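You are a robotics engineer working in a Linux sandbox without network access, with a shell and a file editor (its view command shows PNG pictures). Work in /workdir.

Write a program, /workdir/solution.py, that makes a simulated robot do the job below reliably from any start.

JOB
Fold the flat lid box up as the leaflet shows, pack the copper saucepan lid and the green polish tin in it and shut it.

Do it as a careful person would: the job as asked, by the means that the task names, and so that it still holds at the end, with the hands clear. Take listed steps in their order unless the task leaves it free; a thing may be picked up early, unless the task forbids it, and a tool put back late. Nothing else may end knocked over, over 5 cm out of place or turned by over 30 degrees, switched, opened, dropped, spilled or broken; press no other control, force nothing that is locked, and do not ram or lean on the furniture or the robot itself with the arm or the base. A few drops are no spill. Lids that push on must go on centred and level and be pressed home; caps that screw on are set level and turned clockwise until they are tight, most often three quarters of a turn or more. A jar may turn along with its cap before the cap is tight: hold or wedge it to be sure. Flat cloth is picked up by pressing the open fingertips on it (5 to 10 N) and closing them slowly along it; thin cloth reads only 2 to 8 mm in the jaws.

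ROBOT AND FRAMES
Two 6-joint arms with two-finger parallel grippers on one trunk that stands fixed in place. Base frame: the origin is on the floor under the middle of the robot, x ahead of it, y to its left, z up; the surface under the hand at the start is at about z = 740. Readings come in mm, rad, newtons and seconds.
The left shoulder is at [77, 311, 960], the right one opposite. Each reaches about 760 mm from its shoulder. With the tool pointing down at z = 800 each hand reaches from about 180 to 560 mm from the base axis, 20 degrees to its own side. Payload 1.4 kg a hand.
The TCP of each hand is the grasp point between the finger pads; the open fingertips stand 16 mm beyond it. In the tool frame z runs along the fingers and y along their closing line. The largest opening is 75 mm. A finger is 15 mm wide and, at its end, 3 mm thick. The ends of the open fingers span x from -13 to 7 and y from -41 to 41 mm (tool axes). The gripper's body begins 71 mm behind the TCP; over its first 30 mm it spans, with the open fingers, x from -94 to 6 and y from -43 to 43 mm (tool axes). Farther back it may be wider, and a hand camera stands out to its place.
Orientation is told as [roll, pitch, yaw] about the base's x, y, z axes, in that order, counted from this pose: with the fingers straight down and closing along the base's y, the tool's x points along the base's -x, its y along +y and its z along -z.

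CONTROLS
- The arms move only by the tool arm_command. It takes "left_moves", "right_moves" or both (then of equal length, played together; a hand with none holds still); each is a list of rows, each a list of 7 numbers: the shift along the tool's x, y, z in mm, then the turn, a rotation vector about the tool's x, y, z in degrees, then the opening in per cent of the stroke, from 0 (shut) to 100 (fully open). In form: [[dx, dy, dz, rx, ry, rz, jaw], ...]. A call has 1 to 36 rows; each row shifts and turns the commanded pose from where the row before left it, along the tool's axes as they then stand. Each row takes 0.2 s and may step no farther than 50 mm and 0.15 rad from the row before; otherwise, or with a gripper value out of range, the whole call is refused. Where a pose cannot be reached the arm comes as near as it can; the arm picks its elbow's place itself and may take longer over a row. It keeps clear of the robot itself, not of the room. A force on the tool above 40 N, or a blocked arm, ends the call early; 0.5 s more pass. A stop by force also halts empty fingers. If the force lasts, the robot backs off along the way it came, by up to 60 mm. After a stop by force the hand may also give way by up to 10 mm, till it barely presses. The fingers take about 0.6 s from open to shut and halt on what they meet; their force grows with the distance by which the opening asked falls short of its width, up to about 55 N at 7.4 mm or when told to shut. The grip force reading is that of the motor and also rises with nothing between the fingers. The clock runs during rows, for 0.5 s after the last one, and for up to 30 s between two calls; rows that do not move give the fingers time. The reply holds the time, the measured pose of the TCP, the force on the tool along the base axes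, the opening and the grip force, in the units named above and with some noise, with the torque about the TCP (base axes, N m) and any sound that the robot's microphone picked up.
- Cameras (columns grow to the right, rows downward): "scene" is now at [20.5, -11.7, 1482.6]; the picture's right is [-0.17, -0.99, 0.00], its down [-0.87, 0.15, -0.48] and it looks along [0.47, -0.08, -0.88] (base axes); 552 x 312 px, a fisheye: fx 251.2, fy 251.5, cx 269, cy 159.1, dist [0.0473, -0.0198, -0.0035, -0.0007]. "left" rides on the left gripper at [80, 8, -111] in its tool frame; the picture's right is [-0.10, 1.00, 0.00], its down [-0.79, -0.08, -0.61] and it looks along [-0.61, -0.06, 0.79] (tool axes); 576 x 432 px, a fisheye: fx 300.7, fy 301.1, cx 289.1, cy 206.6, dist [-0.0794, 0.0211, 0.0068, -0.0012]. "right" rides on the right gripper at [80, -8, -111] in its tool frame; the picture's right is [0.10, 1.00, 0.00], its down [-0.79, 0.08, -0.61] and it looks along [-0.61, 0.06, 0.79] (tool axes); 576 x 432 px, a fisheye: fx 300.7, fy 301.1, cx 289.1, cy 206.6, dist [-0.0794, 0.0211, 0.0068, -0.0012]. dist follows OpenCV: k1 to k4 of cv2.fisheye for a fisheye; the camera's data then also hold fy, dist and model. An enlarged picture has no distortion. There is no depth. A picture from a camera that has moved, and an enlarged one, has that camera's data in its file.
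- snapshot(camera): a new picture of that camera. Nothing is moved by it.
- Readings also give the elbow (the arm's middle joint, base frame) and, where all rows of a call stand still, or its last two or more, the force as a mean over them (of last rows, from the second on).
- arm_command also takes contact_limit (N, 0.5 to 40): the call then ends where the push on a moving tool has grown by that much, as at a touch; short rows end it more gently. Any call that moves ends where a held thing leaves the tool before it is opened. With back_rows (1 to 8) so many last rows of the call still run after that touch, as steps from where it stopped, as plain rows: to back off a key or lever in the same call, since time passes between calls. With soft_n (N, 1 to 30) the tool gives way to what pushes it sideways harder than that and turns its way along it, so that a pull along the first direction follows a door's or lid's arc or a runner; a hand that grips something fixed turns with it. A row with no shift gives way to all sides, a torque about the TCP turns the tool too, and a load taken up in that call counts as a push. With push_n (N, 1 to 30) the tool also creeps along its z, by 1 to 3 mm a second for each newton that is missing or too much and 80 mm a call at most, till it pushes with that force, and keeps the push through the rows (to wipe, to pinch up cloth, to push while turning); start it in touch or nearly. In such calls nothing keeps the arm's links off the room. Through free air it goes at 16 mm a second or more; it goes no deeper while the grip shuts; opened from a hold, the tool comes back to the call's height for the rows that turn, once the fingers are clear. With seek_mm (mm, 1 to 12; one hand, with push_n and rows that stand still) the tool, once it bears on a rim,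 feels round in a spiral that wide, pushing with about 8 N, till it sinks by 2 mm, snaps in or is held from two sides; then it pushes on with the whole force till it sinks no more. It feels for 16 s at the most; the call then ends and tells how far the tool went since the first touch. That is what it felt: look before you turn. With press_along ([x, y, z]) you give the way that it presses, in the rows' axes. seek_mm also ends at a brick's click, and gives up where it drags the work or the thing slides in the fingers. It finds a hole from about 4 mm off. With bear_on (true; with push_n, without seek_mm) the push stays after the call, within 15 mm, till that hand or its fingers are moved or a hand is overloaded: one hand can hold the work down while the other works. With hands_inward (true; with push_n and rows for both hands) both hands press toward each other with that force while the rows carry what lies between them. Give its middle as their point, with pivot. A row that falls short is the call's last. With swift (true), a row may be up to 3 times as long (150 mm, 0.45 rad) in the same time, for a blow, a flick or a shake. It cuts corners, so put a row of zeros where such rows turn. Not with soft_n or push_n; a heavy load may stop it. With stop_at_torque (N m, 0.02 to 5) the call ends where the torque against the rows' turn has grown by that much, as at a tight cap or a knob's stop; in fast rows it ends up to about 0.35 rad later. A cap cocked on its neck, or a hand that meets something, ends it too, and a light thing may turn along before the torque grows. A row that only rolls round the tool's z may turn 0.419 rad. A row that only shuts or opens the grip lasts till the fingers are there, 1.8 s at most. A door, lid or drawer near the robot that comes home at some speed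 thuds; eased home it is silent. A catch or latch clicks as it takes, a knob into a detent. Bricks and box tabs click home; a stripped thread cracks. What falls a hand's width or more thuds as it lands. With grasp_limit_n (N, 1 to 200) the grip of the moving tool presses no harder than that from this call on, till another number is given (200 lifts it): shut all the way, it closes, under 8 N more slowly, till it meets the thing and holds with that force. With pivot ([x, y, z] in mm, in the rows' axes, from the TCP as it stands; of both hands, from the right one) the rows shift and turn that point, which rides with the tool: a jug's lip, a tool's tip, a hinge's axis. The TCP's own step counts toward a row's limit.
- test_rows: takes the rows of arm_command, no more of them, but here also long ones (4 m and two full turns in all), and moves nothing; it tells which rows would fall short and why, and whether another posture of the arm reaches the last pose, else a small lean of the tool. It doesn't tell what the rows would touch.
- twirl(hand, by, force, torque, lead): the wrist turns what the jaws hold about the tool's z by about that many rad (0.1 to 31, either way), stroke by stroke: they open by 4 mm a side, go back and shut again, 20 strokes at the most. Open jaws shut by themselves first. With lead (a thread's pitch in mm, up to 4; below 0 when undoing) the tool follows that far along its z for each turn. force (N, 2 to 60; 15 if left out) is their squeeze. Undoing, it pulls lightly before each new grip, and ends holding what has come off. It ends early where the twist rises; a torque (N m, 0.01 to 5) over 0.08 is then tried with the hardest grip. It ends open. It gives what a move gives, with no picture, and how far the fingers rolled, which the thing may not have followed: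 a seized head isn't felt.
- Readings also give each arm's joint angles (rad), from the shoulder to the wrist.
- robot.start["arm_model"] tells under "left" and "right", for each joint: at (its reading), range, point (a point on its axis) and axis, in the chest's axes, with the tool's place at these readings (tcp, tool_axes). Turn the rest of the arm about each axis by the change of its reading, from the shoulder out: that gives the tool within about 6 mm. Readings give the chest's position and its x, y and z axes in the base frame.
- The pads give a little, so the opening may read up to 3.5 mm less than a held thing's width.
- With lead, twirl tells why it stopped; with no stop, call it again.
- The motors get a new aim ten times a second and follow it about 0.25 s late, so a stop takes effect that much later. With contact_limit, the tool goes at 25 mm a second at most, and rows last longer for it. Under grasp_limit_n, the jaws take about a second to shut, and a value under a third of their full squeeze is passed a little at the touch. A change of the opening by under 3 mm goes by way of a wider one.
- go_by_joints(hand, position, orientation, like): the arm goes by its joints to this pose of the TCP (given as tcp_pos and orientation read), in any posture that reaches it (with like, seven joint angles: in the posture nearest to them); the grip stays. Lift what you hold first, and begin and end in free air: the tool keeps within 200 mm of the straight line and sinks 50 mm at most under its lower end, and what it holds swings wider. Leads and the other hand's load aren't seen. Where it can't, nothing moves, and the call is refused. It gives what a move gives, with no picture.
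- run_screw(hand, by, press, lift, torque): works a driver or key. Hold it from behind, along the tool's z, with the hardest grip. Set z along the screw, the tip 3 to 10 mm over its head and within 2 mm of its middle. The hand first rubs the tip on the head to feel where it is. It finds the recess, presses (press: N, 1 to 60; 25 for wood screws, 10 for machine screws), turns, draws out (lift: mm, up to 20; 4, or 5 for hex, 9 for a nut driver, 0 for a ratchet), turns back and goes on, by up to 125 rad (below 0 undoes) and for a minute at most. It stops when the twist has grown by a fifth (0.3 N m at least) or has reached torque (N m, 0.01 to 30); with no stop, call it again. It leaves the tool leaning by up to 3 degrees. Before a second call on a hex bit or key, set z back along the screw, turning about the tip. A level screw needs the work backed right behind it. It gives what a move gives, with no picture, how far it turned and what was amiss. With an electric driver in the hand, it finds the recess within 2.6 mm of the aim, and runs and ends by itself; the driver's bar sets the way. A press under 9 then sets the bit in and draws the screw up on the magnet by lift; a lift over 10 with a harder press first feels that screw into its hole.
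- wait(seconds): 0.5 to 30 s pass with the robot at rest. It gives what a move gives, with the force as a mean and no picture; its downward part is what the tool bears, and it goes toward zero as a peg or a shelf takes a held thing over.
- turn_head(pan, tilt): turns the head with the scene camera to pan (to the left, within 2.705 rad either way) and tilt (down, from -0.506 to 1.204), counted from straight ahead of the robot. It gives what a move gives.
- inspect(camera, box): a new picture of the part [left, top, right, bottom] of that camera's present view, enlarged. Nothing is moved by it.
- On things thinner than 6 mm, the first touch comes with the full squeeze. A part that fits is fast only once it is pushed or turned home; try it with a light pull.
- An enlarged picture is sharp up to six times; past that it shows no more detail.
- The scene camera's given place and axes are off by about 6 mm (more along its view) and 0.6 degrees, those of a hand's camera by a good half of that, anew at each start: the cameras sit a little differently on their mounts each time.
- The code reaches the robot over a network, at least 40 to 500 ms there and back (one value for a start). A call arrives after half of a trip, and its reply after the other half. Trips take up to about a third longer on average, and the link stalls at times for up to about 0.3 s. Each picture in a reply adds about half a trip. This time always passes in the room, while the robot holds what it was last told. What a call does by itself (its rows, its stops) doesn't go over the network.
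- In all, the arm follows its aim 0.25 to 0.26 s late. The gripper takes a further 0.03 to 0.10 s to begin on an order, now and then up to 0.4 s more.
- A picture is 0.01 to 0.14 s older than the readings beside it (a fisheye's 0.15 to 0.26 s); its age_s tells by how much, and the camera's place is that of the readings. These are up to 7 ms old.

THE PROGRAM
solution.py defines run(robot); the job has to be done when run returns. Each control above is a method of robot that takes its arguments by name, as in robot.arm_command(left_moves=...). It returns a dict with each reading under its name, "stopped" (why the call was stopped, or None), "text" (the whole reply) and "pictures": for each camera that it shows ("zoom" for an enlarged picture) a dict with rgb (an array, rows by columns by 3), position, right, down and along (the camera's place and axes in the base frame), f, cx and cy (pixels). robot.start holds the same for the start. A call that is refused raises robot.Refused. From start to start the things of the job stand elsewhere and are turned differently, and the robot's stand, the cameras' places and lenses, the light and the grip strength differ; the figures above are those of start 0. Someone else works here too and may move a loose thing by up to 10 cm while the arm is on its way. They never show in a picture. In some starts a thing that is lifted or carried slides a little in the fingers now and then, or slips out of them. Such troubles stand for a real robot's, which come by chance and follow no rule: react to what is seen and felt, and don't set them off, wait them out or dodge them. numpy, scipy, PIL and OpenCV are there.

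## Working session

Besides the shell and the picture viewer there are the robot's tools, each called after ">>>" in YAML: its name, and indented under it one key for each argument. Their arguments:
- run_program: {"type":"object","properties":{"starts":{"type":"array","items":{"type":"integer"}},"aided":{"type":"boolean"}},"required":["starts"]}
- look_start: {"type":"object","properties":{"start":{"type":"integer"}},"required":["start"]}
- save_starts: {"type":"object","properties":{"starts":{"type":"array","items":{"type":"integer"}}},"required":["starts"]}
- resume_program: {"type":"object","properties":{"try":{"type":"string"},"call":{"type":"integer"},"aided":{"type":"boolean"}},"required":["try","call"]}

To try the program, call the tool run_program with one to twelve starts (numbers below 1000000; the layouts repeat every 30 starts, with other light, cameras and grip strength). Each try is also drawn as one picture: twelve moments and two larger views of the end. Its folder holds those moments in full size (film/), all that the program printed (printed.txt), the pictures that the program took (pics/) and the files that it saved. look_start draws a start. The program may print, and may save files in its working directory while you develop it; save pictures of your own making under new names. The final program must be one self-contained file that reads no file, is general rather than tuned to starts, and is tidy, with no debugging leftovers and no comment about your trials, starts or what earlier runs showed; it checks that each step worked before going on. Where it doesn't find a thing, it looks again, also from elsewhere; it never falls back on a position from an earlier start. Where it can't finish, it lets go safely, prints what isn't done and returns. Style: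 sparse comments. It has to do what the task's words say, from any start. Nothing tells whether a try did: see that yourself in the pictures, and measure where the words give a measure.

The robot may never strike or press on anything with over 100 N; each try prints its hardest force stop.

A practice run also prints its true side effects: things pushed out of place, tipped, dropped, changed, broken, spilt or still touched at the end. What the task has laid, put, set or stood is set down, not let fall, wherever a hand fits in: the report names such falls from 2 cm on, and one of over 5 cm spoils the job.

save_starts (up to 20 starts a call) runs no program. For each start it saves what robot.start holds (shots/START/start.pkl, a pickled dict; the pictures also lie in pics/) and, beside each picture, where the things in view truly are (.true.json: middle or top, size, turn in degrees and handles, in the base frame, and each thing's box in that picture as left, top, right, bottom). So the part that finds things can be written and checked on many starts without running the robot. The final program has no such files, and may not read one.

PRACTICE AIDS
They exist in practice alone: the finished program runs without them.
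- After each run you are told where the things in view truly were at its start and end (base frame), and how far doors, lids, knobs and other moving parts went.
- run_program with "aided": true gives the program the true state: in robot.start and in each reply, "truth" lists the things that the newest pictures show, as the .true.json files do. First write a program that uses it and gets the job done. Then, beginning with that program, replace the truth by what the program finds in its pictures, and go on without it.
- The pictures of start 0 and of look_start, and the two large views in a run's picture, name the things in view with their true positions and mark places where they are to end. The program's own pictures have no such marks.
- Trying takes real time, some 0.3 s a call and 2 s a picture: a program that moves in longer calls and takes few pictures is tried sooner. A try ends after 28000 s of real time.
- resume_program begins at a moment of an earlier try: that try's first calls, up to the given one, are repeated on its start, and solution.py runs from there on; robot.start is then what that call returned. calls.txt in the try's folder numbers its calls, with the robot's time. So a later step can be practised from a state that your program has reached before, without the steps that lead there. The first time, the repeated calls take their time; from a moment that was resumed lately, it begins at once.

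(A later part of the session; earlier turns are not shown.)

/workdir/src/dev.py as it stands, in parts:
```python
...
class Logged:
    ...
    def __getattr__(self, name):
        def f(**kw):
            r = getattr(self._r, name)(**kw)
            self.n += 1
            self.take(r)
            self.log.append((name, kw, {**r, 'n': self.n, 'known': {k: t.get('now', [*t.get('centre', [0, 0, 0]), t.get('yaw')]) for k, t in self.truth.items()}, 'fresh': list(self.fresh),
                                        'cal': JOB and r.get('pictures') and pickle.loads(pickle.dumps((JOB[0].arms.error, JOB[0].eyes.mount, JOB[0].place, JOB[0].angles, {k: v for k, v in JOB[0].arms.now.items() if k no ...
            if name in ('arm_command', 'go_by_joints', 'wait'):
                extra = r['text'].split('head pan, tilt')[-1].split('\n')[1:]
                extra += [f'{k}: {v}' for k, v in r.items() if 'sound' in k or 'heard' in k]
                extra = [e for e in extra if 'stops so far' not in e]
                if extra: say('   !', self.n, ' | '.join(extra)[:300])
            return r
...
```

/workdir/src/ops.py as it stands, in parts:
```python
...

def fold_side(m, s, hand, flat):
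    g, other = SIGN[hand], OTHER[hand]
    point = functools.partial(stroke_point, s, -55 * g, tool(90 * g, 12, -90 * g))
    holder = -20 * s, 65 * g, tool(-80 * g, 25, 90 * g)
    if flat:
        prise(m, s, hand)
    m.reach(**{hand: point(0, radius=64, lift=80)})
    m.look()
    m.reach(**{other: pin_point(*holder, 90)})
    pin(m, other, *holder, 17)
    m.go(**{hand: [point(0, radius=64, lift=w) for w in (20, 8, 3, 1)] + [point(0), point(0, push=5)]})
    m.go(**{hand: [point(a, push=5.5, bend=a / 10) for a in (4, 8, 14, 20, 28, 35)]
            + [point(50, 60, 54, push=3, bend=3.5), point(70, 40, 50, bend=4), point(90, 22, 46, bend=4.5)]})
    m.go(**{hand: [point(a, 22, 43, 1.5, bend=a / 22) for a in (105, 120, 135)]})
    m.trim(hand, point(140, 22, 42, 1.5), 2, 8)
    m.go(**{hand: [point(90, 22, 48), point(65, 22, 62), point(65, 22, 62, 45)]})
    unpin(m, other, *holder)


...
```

>>> run_program:
  starts: [21,2,18,6,9,13]
  aided: true

```text
start 21: the program crashed; ended at 497 s after 281 calls; force stops 0; side effects: none; picture: runs/053_start21/film.png
truly, at the start (base frame, mm): flat lid box middle [379.0, -1.0, 741.0], turned -12.0 degrees; copper saucepan lid middle [353.0, 476.0, 755.0], turned -112.0 degrees; flat lid box inside top [380.0, 1.0, 743.0], turned -12.0 degrees; green polish tin middle [512.0, -229.0, 749.0], turned -179.0 degrees; flat lid box inner wall middle [344.0, -173.0, 741.0], turned to -0.0 degrees (shut 90.0, open 0.0); flat lid box wall top middle [350.0, -143.0, 741.0], turned to -0.0 degrees (shut 90.0, open 0.0); flat lid box left lid wing middle [309.0, 245.0, 741.0], turned to 0.0 degrees (shut 90.0, open 0.0); flat lid box lid flap middle [445.0, 320.0, 741.0], turned to 0.0 degrees (shut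 90.0, open 0.0); flat lid box front wall middle [357.0, -113.0, 741.0], turned to -0.0 degrees (shut 90.0, open 0.0); flat lid box left front ear middle [230.0, -85.0, 741.0], turned to -0.0 degrees (shut 90.0, open 0.0); flat lid box right front ear middle [483.0, -137.0, 741.0], turned to -0.0 degrees (shut 90.0, open 0.0); flat lid box lid middle [424.0, 218.0, 741.0], turned to 0.0 degrees (shut 90.0, open 0.0); flat lid box left back ear middle [276.0, 135.0, 741.0], turned to 0.0 degrees (shut 90.0, open 0.0)
truly, at the end (base frame, mm): flat lid box middle [421.0, -2.0, 742.0], turned -1.0 degrees; copper saucepan lid middle [353.0, 476.0, 755.0], turned -112.0 degrees; flat lid box inside top [421.0, -1.0, 743.0], turned -1.0 degrees; green polish tin middle [506.0, -397.0, 749.0], turned -180.0 degrees; flat lid box lid flap middle [424.0, 325.0, 741.0], turned to 0.0 degrees (shut 90.0, open 0.0); flat lid box left lid wing middle [304.0, 226.0, 742.0], turned to 0.2 degrees (shut 90.0, open 0.0); flat lid box lid middle [423.0, 221.0, 742.0], turned to -0.1 degrees (shut 90.0, open 0.0); flat lid box inner wall middle [419.0, -159.0, 772.0], turned to 0.3 degrees (shut 90.0, open 0.0)
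truly, parts that move: flat lid box inner wall turns from 90 (shut) to 0 (open) degrees: -0 at the start, -0 to 10.7 on the way, 0.3 at the end; flat lid box wall top turns from 90 (shut) to 0 (open) degrees: -0 at the start, -0 to 114 on the way, 64 at the end; flat lid box left lid wing turns from 90 (shut) to 0 (open) degrees: 0 at the start, 0 to 0.2 on the way, 0.2 at the end; flat lid box lid flap turns from 90 (shut) to 0 (open) degrees: 0 at the start, 0 to 0 on the way, 0 at the end; flat lid box front wall turns from 90 (shut) to 0 (open) degrees: -0 at the start, -1 to 11.7 on the way, -0 at the end; flat lid box left front ear turns from 90 (shut) to 0 (open) degrees: -0 at the start, -12.3 to 133 on the way, 75 at the end; flat lid box right front ear turns from 90 (shut) to 0 (open) degrees: -0 at the start, -0.1 to 135.5 on the way, 76.9 at the end; flat lid box lid turns from 90 (shut) to 0 (open) degrees: 0 at the start, -0.3 to 0.1 on the way, -0.1 at the end
Traceback (most recent call last):
  File "solution.py", line 260, in run
    robot.save()
    ~~~~~~~~~~^^
  File "solution.py", line 202, in save
    pickle.dump(self.log, open('log.pkl', 'wb'))
    ~~~~~~~~~~~^^^^^^^^^^^^^^^^^^^^^^^^^^^^^^^^^
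_pickle.PicklingError: Can't pickle <class '<run_path>.Job'>: import of module '<run_path>' failed

start 2: the program crashed; ended at 683 s after 347 calls; force stops 0; side effects: none; picture: runs/053_start2/film.png
truly, at the start (base frame, mm): flat lid box middle [457.0, -174.0, 741.0], turned 34.0 degrees; copper saucepan lid middle [578.0, 359.0, 755.0], turned -129.0 degrees; flat lid box inside top [456.0, -172.0, 743.0], turned 34.0 degrees; green polish tin middle [411.0, -450.0, 749.0], turned -179.0 degrees; flat lid box left side middle [351.0, -247.0, 741.0], turned to 0.0 degrees (shut 90.0, open 0.0); flat lid box lid middle [331.0, 11.0, 741.0], turned to -0.0 degrees (shut 90.0, open 0.0); flat lid box left lid wing middle [232.0, -54.0, 741.0], turned to 0.0 degrees (shut 90.0, open 0.0); flat lid box lid flap middle [272.0, 97.0, 741.0], turned to 0.0 degrees (shut 90.0, open 0.0); flat lid box left back ear middle [287.0, -154.0, 741.0], turned to 0.0 degrees (shut 90.0, open 0.0); flat lid box left front ear middle [415.0, -339.0, 741.0], turned to -0.0 degrees (shut 90.0, open 0.0); flat lid box back wall middle [393.0, -79.0, 741.0], turned to -0.0 degrees (shut 90.0, open 0.0); flat lid box right lid wing middle [427.0, 80.0, 741.0], turned to 0.0 degrees (shut 90.0, open 0.0); flat lid box front wall middle [522.0, -268.0, 741.0], turned to -0.0 degrees (shut 90.0, open 0.0); flat lid box wall top middle [540.0, -293.0, 741.0], turned to -0.0 degrees (shut 90.0, open 0.0); flat lid box right back ear middle [500.0, -8.0, 741.0], turned to 0.0 degrees (shut 90.0, open 0.0); flat lid box inner wall middle [557.0, -318.0, 741.0], turned to -0.0 degrees (shut 90.0, open 0.0)
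truly, at the end (base frame, mm): flat lid box middle [412.0, -115.0, 742.0], turned 3.0 degrees; copper saucepan lid middle [578.0, 359.0, 755.0], turned -129.0 degrees; flat lid box inside top [412.0, -113.0, 743.0], turned 3.0 degrees; green polish tin middle [445.0, -446.0, 749.0], turned -177.0 degrees; flat lid box inner wall middle [419.0, -270.0, 772.0], turned to 0.3 degrees (shut 90.0, open 0.0); flat lid box left front ear middle [338.0, -209.0, 774.0], turned to 75.6 degrees (shut 90.0, open 0.0); flat lid box wall top middle [419.0, -257.0, 745.0], turned to 65.1 degrees (shut 90.0, open 0.0); flat lid box front wall middle [417.0, -229.0, 742.0], turned to -0.0 degrees (shut 90.0, open 0.0); flat lid box lid flap middle [396.0, 213.0, 742.0], turned to 0.0 degrees (shut 90.0, open 0.0); flat lid box right front ear middle [495.0, -200.0, 774.0], turned to 77.0 degrees (shut 90.0, open 0.0)
truly, parts that move: flat lid box left side turns from 90 (shut) to 0 (open) degrees: 0 at the start, 0 to 138.4 on the way, 79.8 at the end; flat lid box lid turns from 90 (shut) to 0 (open) degrees: -0 at the start, -0.5 to 0.1 on the way, -0 at the end; flat lid box left lid wing turns from 90 (shut) to 0 (open) degrees: 0 at the start, 0 to 0 on the way, 0 at the end; flat lid box lid flap turns from 90 (shut) to 0 (open) degrees: 0 at the start, 0 to 0 on the way, 0 at the end; flat lid box left back ear turns from 90 (shut) to 0 (open) degrees: 0 at the start, -7.7 to 131.9 on the way, 74.9 at the end; flat lid box left front ear turns from 90 (shut) to 0 (open) degrees: -0 at the start, -7.7 to 134.8 on the way, 75.6 at the end; flat lid box back wall turns from 90 (shut) to 0 (open) degrees: -0 at the start, -1.4 to 0.4 on the way, 0 at the end; flat lid box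 right lid wing turns from 90 (shut) to 0 (open) degrees: 0 at the start, 0 to 0.4 on the way, 0.4 at the end
Traceback (most recent call last):
  File "solution.py", line 260, in run
    robot.save()
    ~~~~~~~~~~^^
  File "solution.py", line 202, in save
    pickle.dump(self.log, open('log.pkl', 'wb'))
    ~~~~~~~~~~~^^^^^^^^^^^^^^^^^^^^^^^^^^^^^^^^^
_pickle.PicklingError: Can't pickle <class '<run_path>.Job'>: import of module '<run_path>' failed

start 18: the program crashed; ended at 529 s after 289 calls; force stops 1, the hardest at 40 N; side effects: none; picture: runs/053_start18/film.png
truly, at the start (base frame, mm): flat lid box middle [479.0, 108.0, 741.0], turned 6.0 degrees; copper saucepan lid middle [607.0, 599.0, 755.0], turned -127.0 degrees; flat lid box inside top [479.0, 110.0, 743.0], turned 6.0 degrees; green polish tin middle [436.0, -167.0, 749.0], turned 66.0 degrees; flat lid box left front ear middle [362.0, -17.0, 741.0], turned to -0.0 degrees (shut 90.0, open 0.0); flat lid box left side middle [351.0, 95.0, 741.0], turned to 0.0 degrees (shut 90.0, open 0.0); flat lid box wall top middle [494.0, -36.0, 741.0], turned to -0.0 degrees (shut 90.0, open 0.0); flat lid box front wall middle [491.0, -6.0, 741.0], turned to -0.0 degrees (shut 90.0, open 0.0); flat lid box inner wall middle [497.0, -67.0, 741.0], turned to -0.0 degrees (shut 90.0, open 0.0); flat lid box lid flap middle [445.0, 434.0, 741.0], turned to 0.0 degrees (shut 90.0, open 0.0); flat lid box left back ear middle [339.0, 207.0, 741.0], turned to 0.0 degrees (shut 90.0, open 0.0); flat lid box left lid wing middle [338.0, 321.0, 741.0], turned to 0.0 degrees (shut 90.0, open 0.0); flat lid box lid middle [456.0, 330.0, 741.0], turned to 0.0 degrees (shut 90.0, open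 0.0); flat lid box back wall middle [467.0, 222.0, 741.0], turned to -0.0 degrees (shut 90.0, open 0.0); flat lid box right front ear middle [619.0, 10.0, 741.0], turned to -0.0 degrees (shut 90.0, open 0.0); flat lid box right side middle [608.0, 122.0, 741.0], turned to 0.0 degrees (shut 90.0, open 0.0)
truly, at the end (base frame, mm): flat lid box middle [435.0, 88.0, 742.0], turned 6.0 degrees; copper saucepan lid middle [607.0, 599.0, 755.0], turned -127.0 degrees; flat lid box inside top [434.0, 90.0, 743.0], turned 6.0 degrees; green polish tin middle [433.0, -312.0, 749.0], turned 65.0 degrees; flat lid box lid flap middle [403.0, 414.0, 742.0], turned to 0.0 degrees (shut 90.0, open 0.0); flat lid box left lid wing middle [295.0, 302.0, 742.0], turned to 0.1 degrees (shut 90.0, open 0.0); flat lid box lid middle [413.0, 310.0, 741.0], turned to 0.0 degrees (shut 90.0, open 0.0); flat lid box right lid wing middle [531.0, 325.0, 742.0], turned to 0.8 degrees (shut 90.0, open 0.0); flat lid box left back ear middle [349.0, 170.0, 773.0], turned to 77.6 degrees (shut 90.0, open 0.0); flat lid box back wall middle [424.0, 202.0, 741.0], turned to -0.0 degrees (shut 90.0, open 0.0)
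truly, parts that move: flat lid box left front ear turns from 90 (shut) to 0 (open) degrees: -0 at the start, -14 to 131.8 on the way, 74.9 at the end; flat lid box left side turns from 90 (shut) to 0 (open) degrees: 0 at the start, 0 to 141.5 on the way, 81.3 at the end; flat lid box wall top turns from 90 (shut) to 0 (open) degrees: -0 at the start, -0.1 to 114.7 on the way, 63.9 at the end; flat lid box front wall turns from 90 (shut) to 0 (open) degrees: -0 at the start, -1.3 to 10.6 on the way, -0 at the end; flat lid box inner wall turns from 90 (shut) to 0 (open) degrees: -0 at the start, -0 to 10.5 on the way, 0.2 at the end; flat lid box lid flap turns from 90 (shut) to 0 (open) degrees: 0 at the start, 0 to 0 on the way, 0 at the end; flat lid box left back ear turns from 90 (shut) to 0 (open) degrees: 0 at the start, -14 to 136.2 on the way, 77.6 at the end; flat lid box left lid wing turns from 90 (shut) to 0 (open) degrees: 0 at the start, 0 to 0.1 on the way, 0.1 at the end
Traceback (most recent call last):
  File "solution.py", line 260, in run
    robot.save()
    ~~~~~~~~~~^^
  File "solution.py", line 202, in save
    pickle.dump(self.log, open('log.pkl', 'wb'))
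    ~~~~~~~~~~~^^^^^^^^^^^^^^^^^^^^^^^^^^^^^^^^^
_pickle.PicklingError: Can't pickle <class '<run_path>.Job'>: import of module '<run_path>' failed

start 6: the program crashed; ended at 462 s after 252 calls; force stops 0; side effects: none; picture: runs/053_start6/film.png
truly, at the start (base frame, mm): flat lid box middle [364.0, -111.0, 741.0], turned 8.0 degrees; copper saucepan lid middle [351.0, 386.0, 755.0], turned -89.0 degrees; flat lid box inside top [364.0, -110.0, 743.0], turned 8.0 degrees; green polish tin middle [282.0, -383.0, 749.0], turned -31.0 degrees; flat lid box front wall middle [380.0, -225.0, 741.0], turned to -0.0 degrees (shut 90.0, open 0.0); flat lid box wall top middle [385.0, -255.0, 741.0], turned to -0.0 degrees (shut 90.0, open 0.0); flat lid box inner wall middle [389.0, -285.0, 741.0], turned to -0.0 degrees (shut 90.0, open 0.0); flat lid box left front ear middle [252.0, -241.0, 741.0], turned to -0.0 degrees (shut 90.0, open 0.0); flat lid box left side middle [236.0, -130.0, 741.0], turned to 0.0 degrees (shut 90.0, open 0.0); flat lid box right front ear middle [508.0, -205.0, 741.0], turned to -0.0 degrees (shut 90.0, open 0.0); flat lid box right side middle [492.0, -93.0, 741.0], turned to 0.0 degrees (shut 90.0, open 0.0); flat lid box lid flap middle [318.0, 213.0, 741.0], turned to 0.0 degrees (shut 90.0, open 0.0); flat lid box back wall middle [348.0, 2.0, 741.0], turned to -0.0 degrees (shut 90.0, open 0.0); flat lid box left back ear middle [221.0, -18.0, 741.0], turned to 0.0 degrees (shut 90.0, open 0.0); flat lid box right back ear middle [476.0, 18.0, 741.0], turned to 0.0 degrees (shut 90.0, open 0.0); flat lid box lid middle [333.0, 110.0, 741.0], turned to 0.0 degrees (shut 90.0, open 0.0)
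truly, at the end (base frame, mm): flat lid box middle [385.0, -77.0, 742.0], turned 9.0 degrees; copper saucepan lid middle [351.0, 386.0, 755.0], turned -89.0 degrees; flat lid box inside top [385.0, -75.0, 743.0], turned 9.0 degrees; green polish tin middle [292.0, -444.0, 749.0], turned -31.0 degrees; flat lid box lid flap middle [336.0, 247.0, 741.0], turned to 0.0 degrees (shut 90.0, open 0.0); flat lid box inner wall middle [408.0, -230.0, 772.0], turned to 0.2 degrees (shut 90.0, open 0.0); flat lid box left front ear middle [320.0, -178.0, 774.0], turned to 76.2 degrees (shut 90.0, open 0.0); flat lid box wall top middle [406.0, -218.0, 745.0], turned to 65.8 degrees (shut 90.0, open 0.0); flat lid box front wall middle [402.0, -190.0, 742.0], turned to -0.0 degrees (shut 90.0, open 0.0)
truly, parts that move: flat lid box front wall turns from 90 (shut) to 0 (open) degrees: -0 at the start, -0.5 to 10.6 on the way, -0 at the end; flat lid box wall top turns from 90 (shut) to 0 (open) degrees: -0 at the start, -0 to 116.7 on the way, 65.8 at the end; flat lid box inner wall turns from 90 (shut) to 0 (open) degrees: -0 at the start, -0 to 10.5 on the way, 0.2 at the end; flat lid box left front ear turns from 90 (shut) to 0 (open) degrees: -0 at the start, -5.1 to 134.1 on the way, 76.2 at the end; flat lid box left side turns from 90 (shut) to 0 (open) degrees: 0 at the start, 0 to 137.2 on the way, 78.7 at the end; flat lid box right front ear turns from 90 (shut) to 0 (open) degrees: -0 at the start, -3.9 to 133.1 on the way, 75.8 at the end; flat lid box right side turns from 90 (shut) to 0 (open) degrees: 0 at the start, 0 to 136.6 on the way, 78.5 at the end; flat lid box lid flap turns from 90 (shut) to 0 (open) degrees: 0 at the start, 0 to 0 on the way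, 0 at the end
Traceback (most recent call last):
  File "solution.py", line 260, in run
    robot.save()
    ~~~~~~~~~~^^
  File "solution.py", line 202, in save
    pickle.dump(self.log, open('log.pkl', 'wb'))
    ~~~~~~~~~~~^^^^^^^^^^^^^^^^^^^^^^^^^^^^^^^^^
_pickle.PicklingError: Can't pickle <class '<run_path>.Job'>: import of module '<run_path>' failed

start 9: the program crashed; ended at 429 s after 253 calls; force stops 0; side effects: none; picture: runs/053_start9/film.png
truly, at the start (base frame, mm): flat lid box middle [509.0, 12.0, 741.0], turned 28.0 degrees; copper saucepan lid middle [724.0, 340.0, 755.0], turned -136.0 degrees; flat lid box inside top [508.0, 13.0, 743.0], turned 28.0 degrees; green polish tin middle [601.0, -287.0, 749.0], turned 64.0 degrees; flat lid box lid flap middle [358.0, 302.0, 741.0], turned to 0.0 degrees (shut 90.0, open 0.0); flat lid box lid middle [406.0, 210.0, 741.0], turned to -0.0 degrees (shut 90.0, open 0.0); flat lid box left lid wing middle [299.0, 158.0, 741.0], turned to 0.0 degrees (shut 90.0, open 0.0); flat lid box right lid wing middle [509.0, 267.0, 741.0], turned to 0.0 degrees (shut 90.0, open 0.0); flat lid box left front ear middle [447.0, -148.0, 741.0], turned to -0.0 degrees (shut 90.0, open 0.0)
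truly, at the end (base frame, mm): flat lid box middle [457.0, 41.0, 742.0], turned 9.0 degrees; copper saucepan lid middle [724.0, 340.0, 755.0], turned -136.0 degrees; flat lid box inside top [456.0, 43.0, 743.0], turned 9.0 degrees; green polish tin middle [601.0, -287.0, 749.0], turned 64.0 degrees; flat lid box lid flap middle [407.0, 365.0, 741.0], turned to 0.0 degrees (shut 90.0, open 0.0); flat lid box left lid wing middle [305.0, 247.0, 742.0], turned to 0.0 degrees (shut 90.0, open 0.0); flat lid box lid middle [423.0, 262.0, 742.0], turned to -0.1 degrees (shut 90.0, open 0.0); flat lid box right lid wing middle [539.0, 283.0, 742.0], turned to 1.0 degrees (shut 90.0, open 0.0)
truly, parts that move: flat lid box lid flap turns from 90 (shut) to 0 (open) degrees: 0 at the start, 0 to 0 on the way, 0 at the end; flat lid box lid turns from 90 (shut) to 0 (open) degrees: -0 at the start, -0.5 to 0.2 on the way, -0.1 at the end; flat lid box left lid wing turns from 90 (shut) to 0 (open) degrees: 0 at the start, 0 to 0 on the way, 0 at the end; flat lid box right lid wing turns from 90 (shut) to 0 (open) degrees: 0 at the start, 0 to 1 on the way, 1 at the end; flat lid box left front ear turns from 90 (shut) to 0 (open) degrees: -0 at the start, -8.7 to 135.5 on the way, 76.5 at the end; flat lid box back wall turns from 90 (shut) to 0 (open) degrees: -0 at the start, -1.4 to 0.8 on the way, 0.1 at the end; flat lid box left back ear turns from 90 (shut) to 0 (open) degrees: 0 at the start, -8.6 to 132.9 on the way, 74.1 at the end; flat lid box right back ear turns from 90 (shut) to 0 (open) degrees: 0 at the start, 0 to 136.1 on the way, 76.9 at the end
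Traceback (most recent call last):
  File "solution.py", line 260, in run
    robot.save()
    ~~~~~~~~~~^^
  File "solution.py", line 202, in save
    pickle.dump(self.log, open('log.pkl', 'wb'))
    ~~~~~~~~~~~^^^^^^^^^^^^^^^^^^^^^^^^^^^^^^^^^
_pickle.PicklingError: Can't pickle <class '<run_path>.Job'>: import of module '<run_path>' failed

start 13: the program crashed; ended at 613 s after 324 calls; force stops 0; side effects: none; picture: runs/053_start13/film.png
truly, at the start (base frame, mm): flat lid box middle [326.0, -13.0, 741.0], turned 14.0 degrees; copper saucepan lid middle [329.0, 412.0, 755.0], turned 5.0 degrees; flat lid box inside top [325.0, -12.0, 743.0], turned 14.0 degrees; green polish tin middle [259.0, -358.0, 749.0], turned 58.0 degrees; flat lid box front wall middle [353.0, -124.0, 741.0], turned to -0.0 degrees (shut 90.0, open 0.0); flat lid box wall top middle [361.0, -154.0, 741.0], turned to -0.0 degrees (shut 90.0, open 0.0); flat lid box inner wall middle [368.0, -184.0, 741.0], turned to -0.0 degrees (shut 90.0, open 0.0); flat lid box left front ear middle [228.0, -154.0, 741.0], turned to -0.0 degrees (shut 90.0, open 0.0); flat lid box left side middle [200.0, -45.0, 741.0], turned to 0.0 degrees (shut 90.0, open 0.0); flat lid box back wall middle [298.0, 97.0, 741.0], turned to -0.0 degrees (shut 90.0, open 0.0); flat lid box right front ear middle [478.0, -92.0, 741.0], turned to -0.0 degrees (shut 90.0, open 0.0); flat lid box left back ear middle [173.0, 65.0, 741.0], turned to 0.0 degrees (shut 90.0, open 0.0); flat lid box right side middle [451.0, 18.0, 741.0], turned to 0.0 degrees (shut 90.0, open 0.0); flat lid box lid middle [272.0, 203.0, 741.0], turned to -0.0 degrees (shut 90.0, open 0.0); flat lid box left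 lid wing middle [156.0, 178.0, 741.0], turned to 0.0 degrees (shut 90.0, open 0.0); flat lid box right back ear middle [424.0, 127.0, 741.0], turned to 0.0 degrees (shut 90.0, open 0.0)
truly, at the end (base frame, mm): flat lid box middle [404.0, -29.0, 742.0], turned 12.0 degrees; copper saucepan lid middle [337.0, 479.0, 755.0], turned 5.0 degrees; flat lid box inside top [403.0, -28.0, 743.0], turned 12.0 degrees; green polish tin middle [259.0, -358.0, 749.0], turned 58.0 degrees; flat lid box lid flap middle [334.0, 291.0, 742.0], turned to 0.0 degrees (shut 90.0, open 0.0); flat lid box lid middle [356.0, 189.0, 742.0], turned to -0.1 degrees (shut 90.0, open 0.0); flat lid box left lid wing middle [240.0, 167.0, 742.0], turned to 0.3 degrees (shut 90.0, open 0.0); flat lid box right lid wing middle [471.0, 217.0, 742.0], turned to 0.9 degrees (shut 90.0, open 0.0); flat lid box inner wall middle [437.0, -182.0, 772.0], turned to 0.2 degrees (shut 90.0, open 0.0); flat lid box left front ear middle [346.0, -134.0, 774.0], turned to 75.8 degrees (shut 90.0, open 0.0)
truly, parts that move: flat lid box front wall turns from 90 (shut) to 0 (open) degrees: -0 at the start, -0.7 to 12 on the way, -0 at the end; flat lid box wall top turns from 90 (shut) to 0 (open) degrees: -0 at the start, -0 to 115.3 on the way, 65.2 at the end; flat lid box inner wall turns from 90 (shut) to 0 (open) degrees: -0 at the start, -0 to 10 on the way, 0.2 at the end; flat lid box left front ear turns from 90 (shut) to 0 (open) degrees: -0 at the start, -6 to 133.2 on the way, 75.8 at the end; flat lid box left side turns from 90 (shut) to 0 (open) degrees: 0 at the start, 0 to 137.6 on the way, 78.9 at the end; flat lid box back wall turns from 90 (shut) to 0 (open) degrees: -0 at the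 start, -1.6 to 0.7 on the way, 0.1 at the end; flat lid box right front ear turns from 90 (shut) to 0 (open) degrees: -0 at the start, -5.5 to 132.2 on the way, 75.1 at the end; flat lid box left back ear turns from 90 (shut) to 0 (open) degrees: 0 at the start, -6 to 132.4 on the way, 74.8 at the end
Traceback (most recent call last):
  File "solution.py", line 260, in run
    robot.save()
    ~~~~~~~~~~^^
  File "solution.py", line 202, in save
    pickle.dump(self.log, open('log.pkl', 'wb'))
    ~~~~~~~~~~~^^^^^^^^^^^^^^^^^^^^^^^^^^^^^^^^^
_pickle.PicklingError: Can't pickle <class '<run_path>.Job'>: import of module '<run_path>' failed
```

```bash
cd /workdir && sed -i "s/'cal': JOB and r.get/'cal': bool(JOB) and r.get/" src/dev.py && cat > brief.sh <<'EOF'
# usage: sh brief.sh runprefix  -> steps, misses
for d in runs/$1*; do echo "$d: $(grep -E 'MARK|MISSED|Error|Unfinished|DONE' $d/out.txt | sed -E 's/== MARK ([^ ]*) call ([0-9]*).*/\1@\2/' | cut -c1-${2:-110} | tr '\n' ' ')"; done
EOF
sh brief.sh 053; grep -hE '^(blank|left [0-9]|right [0-9])' runs/053_start*/out.txt | tr -s ' ' | cut -c1-100; grep -A18 -m1 '>> front wall' runs/053_start21/out.txt | cut -c1-175
```

```text
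runs/053_start13: MISSED left eye the box has moved left_eye0@21 left_eye1@37 right_eye0@53 sides0@90 sides1@127 sides2@154 sides3@183 sides4@198 front_ears0@225 back_ears0@242 front_wall0@260 front_wall1@288 front_wall2@306 front_wall3@324 <run_path>.Unfinished: front wall end@324 
runs/053_start18: MISSED left eye the box has moved left_eye0@21 left_eye1@37 right_eye0@53 MISSED sides stopped in row 8 (left hand): the force on the tool passed its limit at 40 N (the readings are fr sides0@71 sides1@126 sides2@163 front_ears0@190 back_ears0@207 front_wall0@235 front_wall1@253 front_wall2@271 front_wall3@289 <run_path>.Unfinished: front wall end@289 
runs/053_start2: MISSED left eye the box has moved left_eye0@21 left_eye1@37 right_eye0@53 sides0@101 sides1@131 sides2@189 sides3@211 front_ears0@238 back_ears0@255 front_wall0@283 front_wall1@301 front_wall2@329 front_wall3@347 <run_path>.Unfinished: front wall end@347 
runs/053_start21: left_eye0@21 right_eye0@37 sides0@103 sides1@140 sides2@165 front_ears0@182 back_ears0@209 front_wall0@227 front_wall1@245 front_wall2@263 front_wall3@281 <run_path>.Unfinished: front wall end@281 
runs/053_start6: MISSED left eye the box has moved left_eye0@21 left_eye1@37 right_eye0@53 sides0@89 sides1@126 front_ears0@153 back_ears0@170 front_wall0@188 front_wall1@216 front_wall2@234 front_wall3@252 <run_path>.Unfinished: front wall end@252 
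runs/053_start9: MISSED left eye the box has moved left_eye0@21 left_eye1@37 right_eye0@53 sides0@80 sides1@127 front_ears0@154 back_ears0@171 front_wall0@199 front_wall1@217 front_wall2@235 front_wall3@253 <run_path>.Unfinished: front wall end@253 
blank 1.01 [325.9 -29.5 13.8] 206 [-0. -0.6 -3. 0.1 0.2 -0.1] 198.0
left 6 0.39 [ 0.4 -0.2 -0.7 -4. 0.8 -4.8] [-22.3 6.2 -0.4] [ 2. 0.5 -3.4 0.2 0.3 0.1]
right 6 0.35 [-0.2 -0. 0.4 -1.4 -0.8 -0.7] [-3.6 -1.3 2.7] [-1.5 0.4 -0.8 0.3 -0.1 0.1]
blank 1.19 [467.1 103. 6.1] 277 [-0. 0.5 3.6 -0.4 -0.1 0.1] 318.0
left 6 0.23 [-0. -0.1 0.3 -0.5 -0.3 0.7] [-0. 0.4 2.1] [-1.7 -2.5 -0.7 0.3 -0.1 -0.1]
right 6 0.41 [-0.2 0.4 0.5 -0.9 -0.2 -1.7] [-1. 1.3 6.4] [ 1.7 1.8 4.7 -0.1 0.1 0.1]
blank 1.2 [ 461.7 -167.9 34.3] 262 [-0. 1.5 9.7 0.2 0.2 -0.1] 286.0
left 6 0.56 [ 0.3 -0.7 0.2 -2. 3.4 -2.6] [-5.7 9.9 -1.9] [ 1.2 -0.7 -7.8 -0.1 -0.1 0.2]
right 6 0.45 [-0.2 0.3 -0.5 -0.5 0.3 -3. ] [-5. 2.3 -0.1] [ 2. 2.2 -2.4 0.2 0.4 -0.1]
blank 1.17 [378.6 -2.9 -11.7] 286 [-0. -0.9 -5.1 0.3 -0. 0. ] 230.0
left 6 0.41 [-0.1 0.3 0. 2.1 0.4 4.3] [10. -1.8 1.3] [ 3.2 0.5 -6.7 -0.2 -0.5 0.2]
right 6 0.51 [-0.5 0.4 -0.1 2.5 0.1 -1.3] [7.3 3.6 0.2] [ 0.5 -1.4 0.2 0.3 0. -0.5]
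blank 1.14 [ 361.7 -115.4 8.2] 281 [-0.1 -0.7 -3.3 0. 0.1 -0.1] 198.0
left 6 0.33 [-0.7 -0.4 0.5 1.9 -1. -0.3] [ 9.7 2. -0.4] [-2.9 0.5 3. -0.1 -0. 0.1]
right 6 0.41 [-0.4 0.1 0. -1.5 -1.1 1.3] [-6.7 -2.1 2.5] [-1.5 0.9 -5.4 -0.2 -0.3 -0.2]
blank 1.2 [506.8 5.1 27.6] 271 [-0. 0.3 0.8 0.7 -0. 0. ] 326.0
left 6 0.42 [ 0. -0.1 0.2 3. -1.4 5.6] [11.4 -6.9 -1.5] [-0.4 0.8 4.8 -0.1 0.3 0.3]
right 6 0.26 [ 1. 0.1 0.3 0.6 3. -1.7] [5.6 2. 2.4] [-0.6 -0.6 0. 0.4 0.3 0.4]
>> front wall 0
plan [412. -17.  -4.] -> [412. -17.  -4.] 18 None
212 take_side l at [-109.5 29.1 95.5] o50.2 g0 err [0 -1 1] F [-3 1 1]  |
214 take_side l at [-103 26.2 23.4] o2.2 g55 err [-1 -2 -1] F [-4 3 2]  | 413,-15,0 S-=90 BE+=75
215 raise_front r at [ 18.2 -198.2 91.6] o75.0 g0 err [-1 -2 0] F [-2 -0 2]  |
216 raise_front l at [-102.3 25.8 52 ] o2.2 g55 err [-1 -1 -2] F [1 -0 -3] r at [ 19.5 -198.1 34 ] o75.0 g0 err [-1 -1 -0] F [-5 2 3]  | 412,-14,16 t7 S-=83
217 raise_front r at [ 20.9 -198.3 32.9] o75.0 g0 err [-0 -1 -1] F [-5 1 2]  | 412,-14,17
218 raise_front r at [ 19 -169.2 32.7] o75.0 g0 err [-1 -2 -2] F [3 -2 -2]  | 412,-14,16
219 raise_front l at [-103.4 27.2 22 ] o2.2 g55 err [ 6 -14 9] F [2 0 12]  | 412,-12,0 t0 S-=90 FW=4 WT=2
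220 raise_front r at [ 15.8 -107.5 65.1] o75.0 g0 err [ 4 -12 -9] F [-3 -7 2]  | 416,-7,0 y-2 S-=89 FE-=76 FW=12 WT=80 IW=11
221 raise_front r at [14.2 -49.7 71.7] o75.0 g0 err [-0 -1 -1] F [-1 -1 -0]  | S-=90 FE-=75 WT=60
222 raise_front r at [14.5 -59.1 67.6] o75.0 g0 err [-0 -0 -1] F [3 1 0]  | WT=58
223 raise_front r at [14.8 -63.2 65 ] o75.0 g0 err [0 -0 -1] F [3 1 1]  |
224 raise_front r at [ 11.2 -154.7 124.6] o75.0 g0 err [-0 -1 -3] F [-1 0 -3]  |
225 leave_side l at [-112.2 22.4 92.7] o50.4 g0 err [0 -1 -1] F [0 1 -4]  | 416,-7,1 S-=81
== MARK front_wall0 call 227 time 397.5 | 416,-7,1 y-2 t0 
>> front wall 1
plan [416.  -7.  -2.] -> [416.  -7.  -2.] 18 None
230 take_side l at [-111.2 30.3 93.8] o50.2 g0 err [-1 0 -0] F [-0 1 2]  |
```

```bash
cd /workdir; f(){ sed -E 's/ (FE|BE)[-+]=[-0-9]*//g; s/fold_side/fs/; s/ at / /; s/ t0//' | tr -s ' ' | cut -c1-125; }; sed -n '/>> sides 0/,/MARK sides0/p' runs/053_start18/out.txt | f | tail -12; sed -n '/>> sides 1/,/MARK sides1/p' runs/053_start13/out.txt | f | tail -24; for s in 13 2 21 6 9 18; do grep -E "^\{|MARK sides" runs/053_start$s/out.txt | sed -E "s/== MARK sides. call [0-9]* time [0-9.]* //; s/'//g; s/(hand|flat|s): //g" | tr '\n' ' '; echo; done
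```

```text
59 pick r [-74 -269.6 3.3] o46.0 g50 err [1 -1 1] F [-0 -1 3] |
grip 46.0 [ 433.6 -167.8 743.3] [-0.1, -0.7, 2.8]
60 set_aside r [-92 -413 3.5] o46.0 g50 err [1 -2 1] F [-1 -1 1] |
61 set_aside r [-92.9 -411.6 70.3] o68.3 g0 err [0 -0 -2] F [2 -1 -3] |
63 drag l [-40 48.8 94.3] o0.0 g38 err [0 -1 1] F [-6 2 0] |
65 pin l [-39.6 49 4.3] o0.0 g39 err [10 -9 9] F [-4 1 17] |
 ! 66 stopped in row 8 (left hand): the force on the tool passed its limit 40 N (the readings are from after the stop); the c
MISSED sides stopped in row 8 (left hand): the force on the tool passed its limit 40 N (the readings are from after the stop)
67 back_off l [-31.3 49.4 6.7] o18.9 g0 err [4 0 1] F [-1 1 1] | 482,93,0 y7
68 back_off l [-39.4 58.1 44.9] o19.1 g0 err [-1 -3 -5] F [4 -3 -2] |
69 back_off l [-43.2 62.6 105.1] o19.1 g0 err [-2 0 -4] F [-2 1 -3] |
== MARK sides0 call 71 time 110.7 | 482,93,0 y7 
98 leave_side l [110.1 28.5 91.6] o49.7 g0 err [-0 -0 -2] F [-2 1 -2] | 379,-15,1 S+=79
plan [379. -15. 16.] -> [379. -15. 16.] 18 None
103 prise r [-127.2 -44.9 81.8] o74.6 g0 err [-1 0 1] F [1 1 2] |
105 prise r [-126.7 -45.1 11.4] o74.6 g0 err [-1 -0 1] F [0 1 3] |
106 prise r [-132.2 -45.7 1.7] o74.1 g0 err [12 -2 8] F [3 1 23] |
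107 prise r [-126.5 -47.5 1.6] o62.7 g11 err [10 -3 8] F [1 2 21] | 376,-17,0 y15
108 prise r [-123 -46.6 11.2] o60.9 g9 err [-9 -6 8] F [-5 1 16] | 377,-17,0 S-=19
109 prise r [-126.8 -42.7 5 ] o75.0 g0 err [-2 1 -1] F [3 2 -3] | 378,-17,0 y16 S-=4
110 prise r [-130.7 -43.6 1.2] o74.6 g0 err [12 -2 7] F [3 2 25] |
111 prise r [-125.5 -45.8 1.1] o65.6 g9 err [10 -2 7] F [-3 2 26] | 375,-18,0 y15
112 prise r [-123.5 -43.1 12.7] o51.0 g0 err [-14 -5 8] F [2 3 12] | 377,-17,1 y16 S-=9
113 prise r [-128.7 -42.7 5.4] o74.8 g0 err [-2 0 -0] F [2 2 -1] | 380,-17,0
114 prise r [-127.8 -42.6 79.9] o74.8 g0 err [-1 0 -1] F [-2 -2 -2] |
115 fs r [-129.4 -53.5 83.5] o74.8 g0 err [-1 -1 0] F [3 2 0] |
117 fs l [21.7 66.3 92.1] o0.0 g40 err [2 1 -1] F [-5 5 0] gap52 |
118 pin l [20.4 66.5 3.4] o0.0 g40 err [ 8 -17 13] F [-1 2 23] |
119 fs r [-115.3 -55.3 5.8] o75.0 g0 err [-17 -3 -2] F [-7 -1 1] gap38 |
120 fs r [-74.7 -50.9 52.7] o22.2 g0 err [-0 -0 1] F [-5 -1 1] gap52 | 382,-18,0 y17 S-=8
121 fs r [-48.4 -53.1 36.1] o22.2 g0 err [-1 -1 1] F [-4 -1 1] gap26 |
122 fs r [-59.3 -53.2 30.6] o22.2 g0 err [-2 -1 -1] F [4 0 -3] gap29 |
123 fs r [-60.8 -52.4 31 ] o22.2 g0 err [-2 -1 -0] F [5 -0 -2] gap29 |
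124 fs r [-119.1 -51.4 103.4] o22.2 g0 err [0 0 0] F [1 -2 -4] |
125 unpin l [18.4 65.4 100.3] o0.0 g40 err [-1 -1 -3] F [-0 0 -3] gap42 |
== MARK sides1 call 127 time 219.9 | 382,-18,0 y17 
{1, left, True} | 329,-12,0 y14 t0  {-1, right, True} | 382,-18,0 y17 t0  {-1, right, True} | 387,-19,0 y19 t0  {-1, right, True} | 391,-22,0 y20 t0  {-1, right, False} | 393,-22,1 y21 t0  
{-1, right, True} | 459,-118,0 y33 t0 S-=6 {-1, right, True} | 464,-117,0 y35 t0 S-=79 {1, right, True} | 389,-163,1 y26 t0 S-=79 {1, right, False} | 388,-165,0 y25 t0 S-=79 
{1, right, True} | 379,-8,0 y-12 t0  {-1, left, True} | 428,-9,0 y-10 t0  {-1, right, False} | 414,-18,1 y-7 t0  
{1, right, True} | 365,-113,0 y8 t0  {-1, right, True} | 381,-118,1 y12 t0 S-=78 
{-1, right, True} | 515,13,1 y29 t0  {1, left, True} | 433,34,1 y38 t0  
{-1, right, True} | 482,93,0 y7 t0  {-1, right, True} | 496,73,0 y9 t0  {1, left, True} | 411,96,0 y17 t0  
```

```bash
cd /workdir && f(){ sed -E 's/ (FE|BE)[-+]=[-0-9]*//g; s/fold_side/fs/; s/ at / /; s/ t0//' | tr -s ' ' | cut -c1-110; }; grep -hE "heading| drag |drag" runs/053_start{2,21,18}/out.txt | f | head -16; for s in 13 2 21 6 9 18; do sed -n '/>> sides 0/,/>> front ears/p' runs/053_start$s/out.txt | grep -E "prise|fold_side|>>" | grep -oE '>>|S[-+]=[0-9]+|fold_side l|fold_side r at [^w]*gap' | sed 's/fold_side.*/./' | uniq | tr '\n' ' ' | sed 's/S[-+]=//g'; echo; done
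```

```text
plan [ 457. -174. 34.] -> [450. -96. 34.] 18 {'hand': 'left', 'u': -40, 'v': 50, 'place': array([450., -96., 3
56 drag l [-39.9 50.5 93.7] o0.0 g46 err [0 0 1] F [-0 -5 1] | 457,-174,0 y34
59 drag l [-35.4 66.4 8.9] o0.0 g46 err [-8 -52 23] F [-3 -7 12] | 459,-138,0 y34
60 drag l [-34.9 64.7 11.1] o0.0 g45 err [-6 -24 12] F [-3 3 6] | 459,-131,0
plan [ 458. -127. 34.] -> [450. -96. 34.] 18 {'hand': 'left', 'u': -40, 'v': 50, 'place': array([450., -96., 3
66 drag l [-41.1 52.4 94.5] o0.0 g45 err [-1 2 1] F [1 -2 1] |
69 drag l [-39.2 56 9 ] o0.0 g45 err [-4 -52 23] F [-2 -6 12] |
70 drag l [-39.5 53.5 11.2] o0.0 g45 err [-4 -25 12] F [-3 -1 6] | 458,-120,0 y33
plan [379. -1. -12.] -> [370. -16. -12.] 18 {'hand': 'left', 'u': -40, 'v': 50, 'place': array([370., -16., -1
47 drag l [-39.5 50.8 95.8] o0.0 g42 err [0 1 3] F [-0 0 3] |
50 drag l [-42.6 46.5 4.5] o0.0 g42 err [19 12 9] F [2 10 29] |
51 drag l [-41.1 47.2 6 ] o0.0 g42 err [8 11 5] F [-3 8 16] |
plan [379. -3. -12.] -> [370. -16. -12.] 18 {'hand': 'left', 'u': -40, 'v': 50, 'place': array([370., -16., -1
57 drag l [-40.3 51.1 96.2] o0.0 g42 err [-0 1 3] F [0 1 3] |
60 drag l [-43.8 47.3 3.8] o0.0 g42 err [19 11 9] F [-1 11 30] |
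61 drag l [-41.7 47.6 5.8] o0.0 g42 err [7 10 5] F [-1 5 19] |
>> 19 4 29 10 . 85 . 135 . 137 . 79 >> 19 4 9 . 8 . >> 26 9 78 25 9 . 10 . >> 27 11 30 11 . 12 . 14 . >> . 15 . 80 . 128 . 136 . 138 78 >> 
>> 4 . 5 . 6 . >> 18 6 25 8 . 9 . 86 . 133 . 136 . 138 79 >> 19 4 28 9 . 20 . >> . 88 . 135 . 78 >> 
>> 19 4 29 10 . 85 . 134 . 77 >> 4 23 7 . 16 76 . >> . 87 . 135 . 139 . 141 . 80 >> 
>> 19 4 29 10 . 86 . 136 . 137 . 79 >> 3 78 7 . 73 . 129 . 136 . 137 78 >> 
>> 19 4 9 . 10 . 82 . 133 . 137 . 139 79 >> 27 8 . 70 . 115 . 130 . 74 >> 
>> 20 5 10 . 83 . 135 . 138 . 142 81 >> 26 8 . 80 70 . 135 . 133 . 134 . 77 >> 
```

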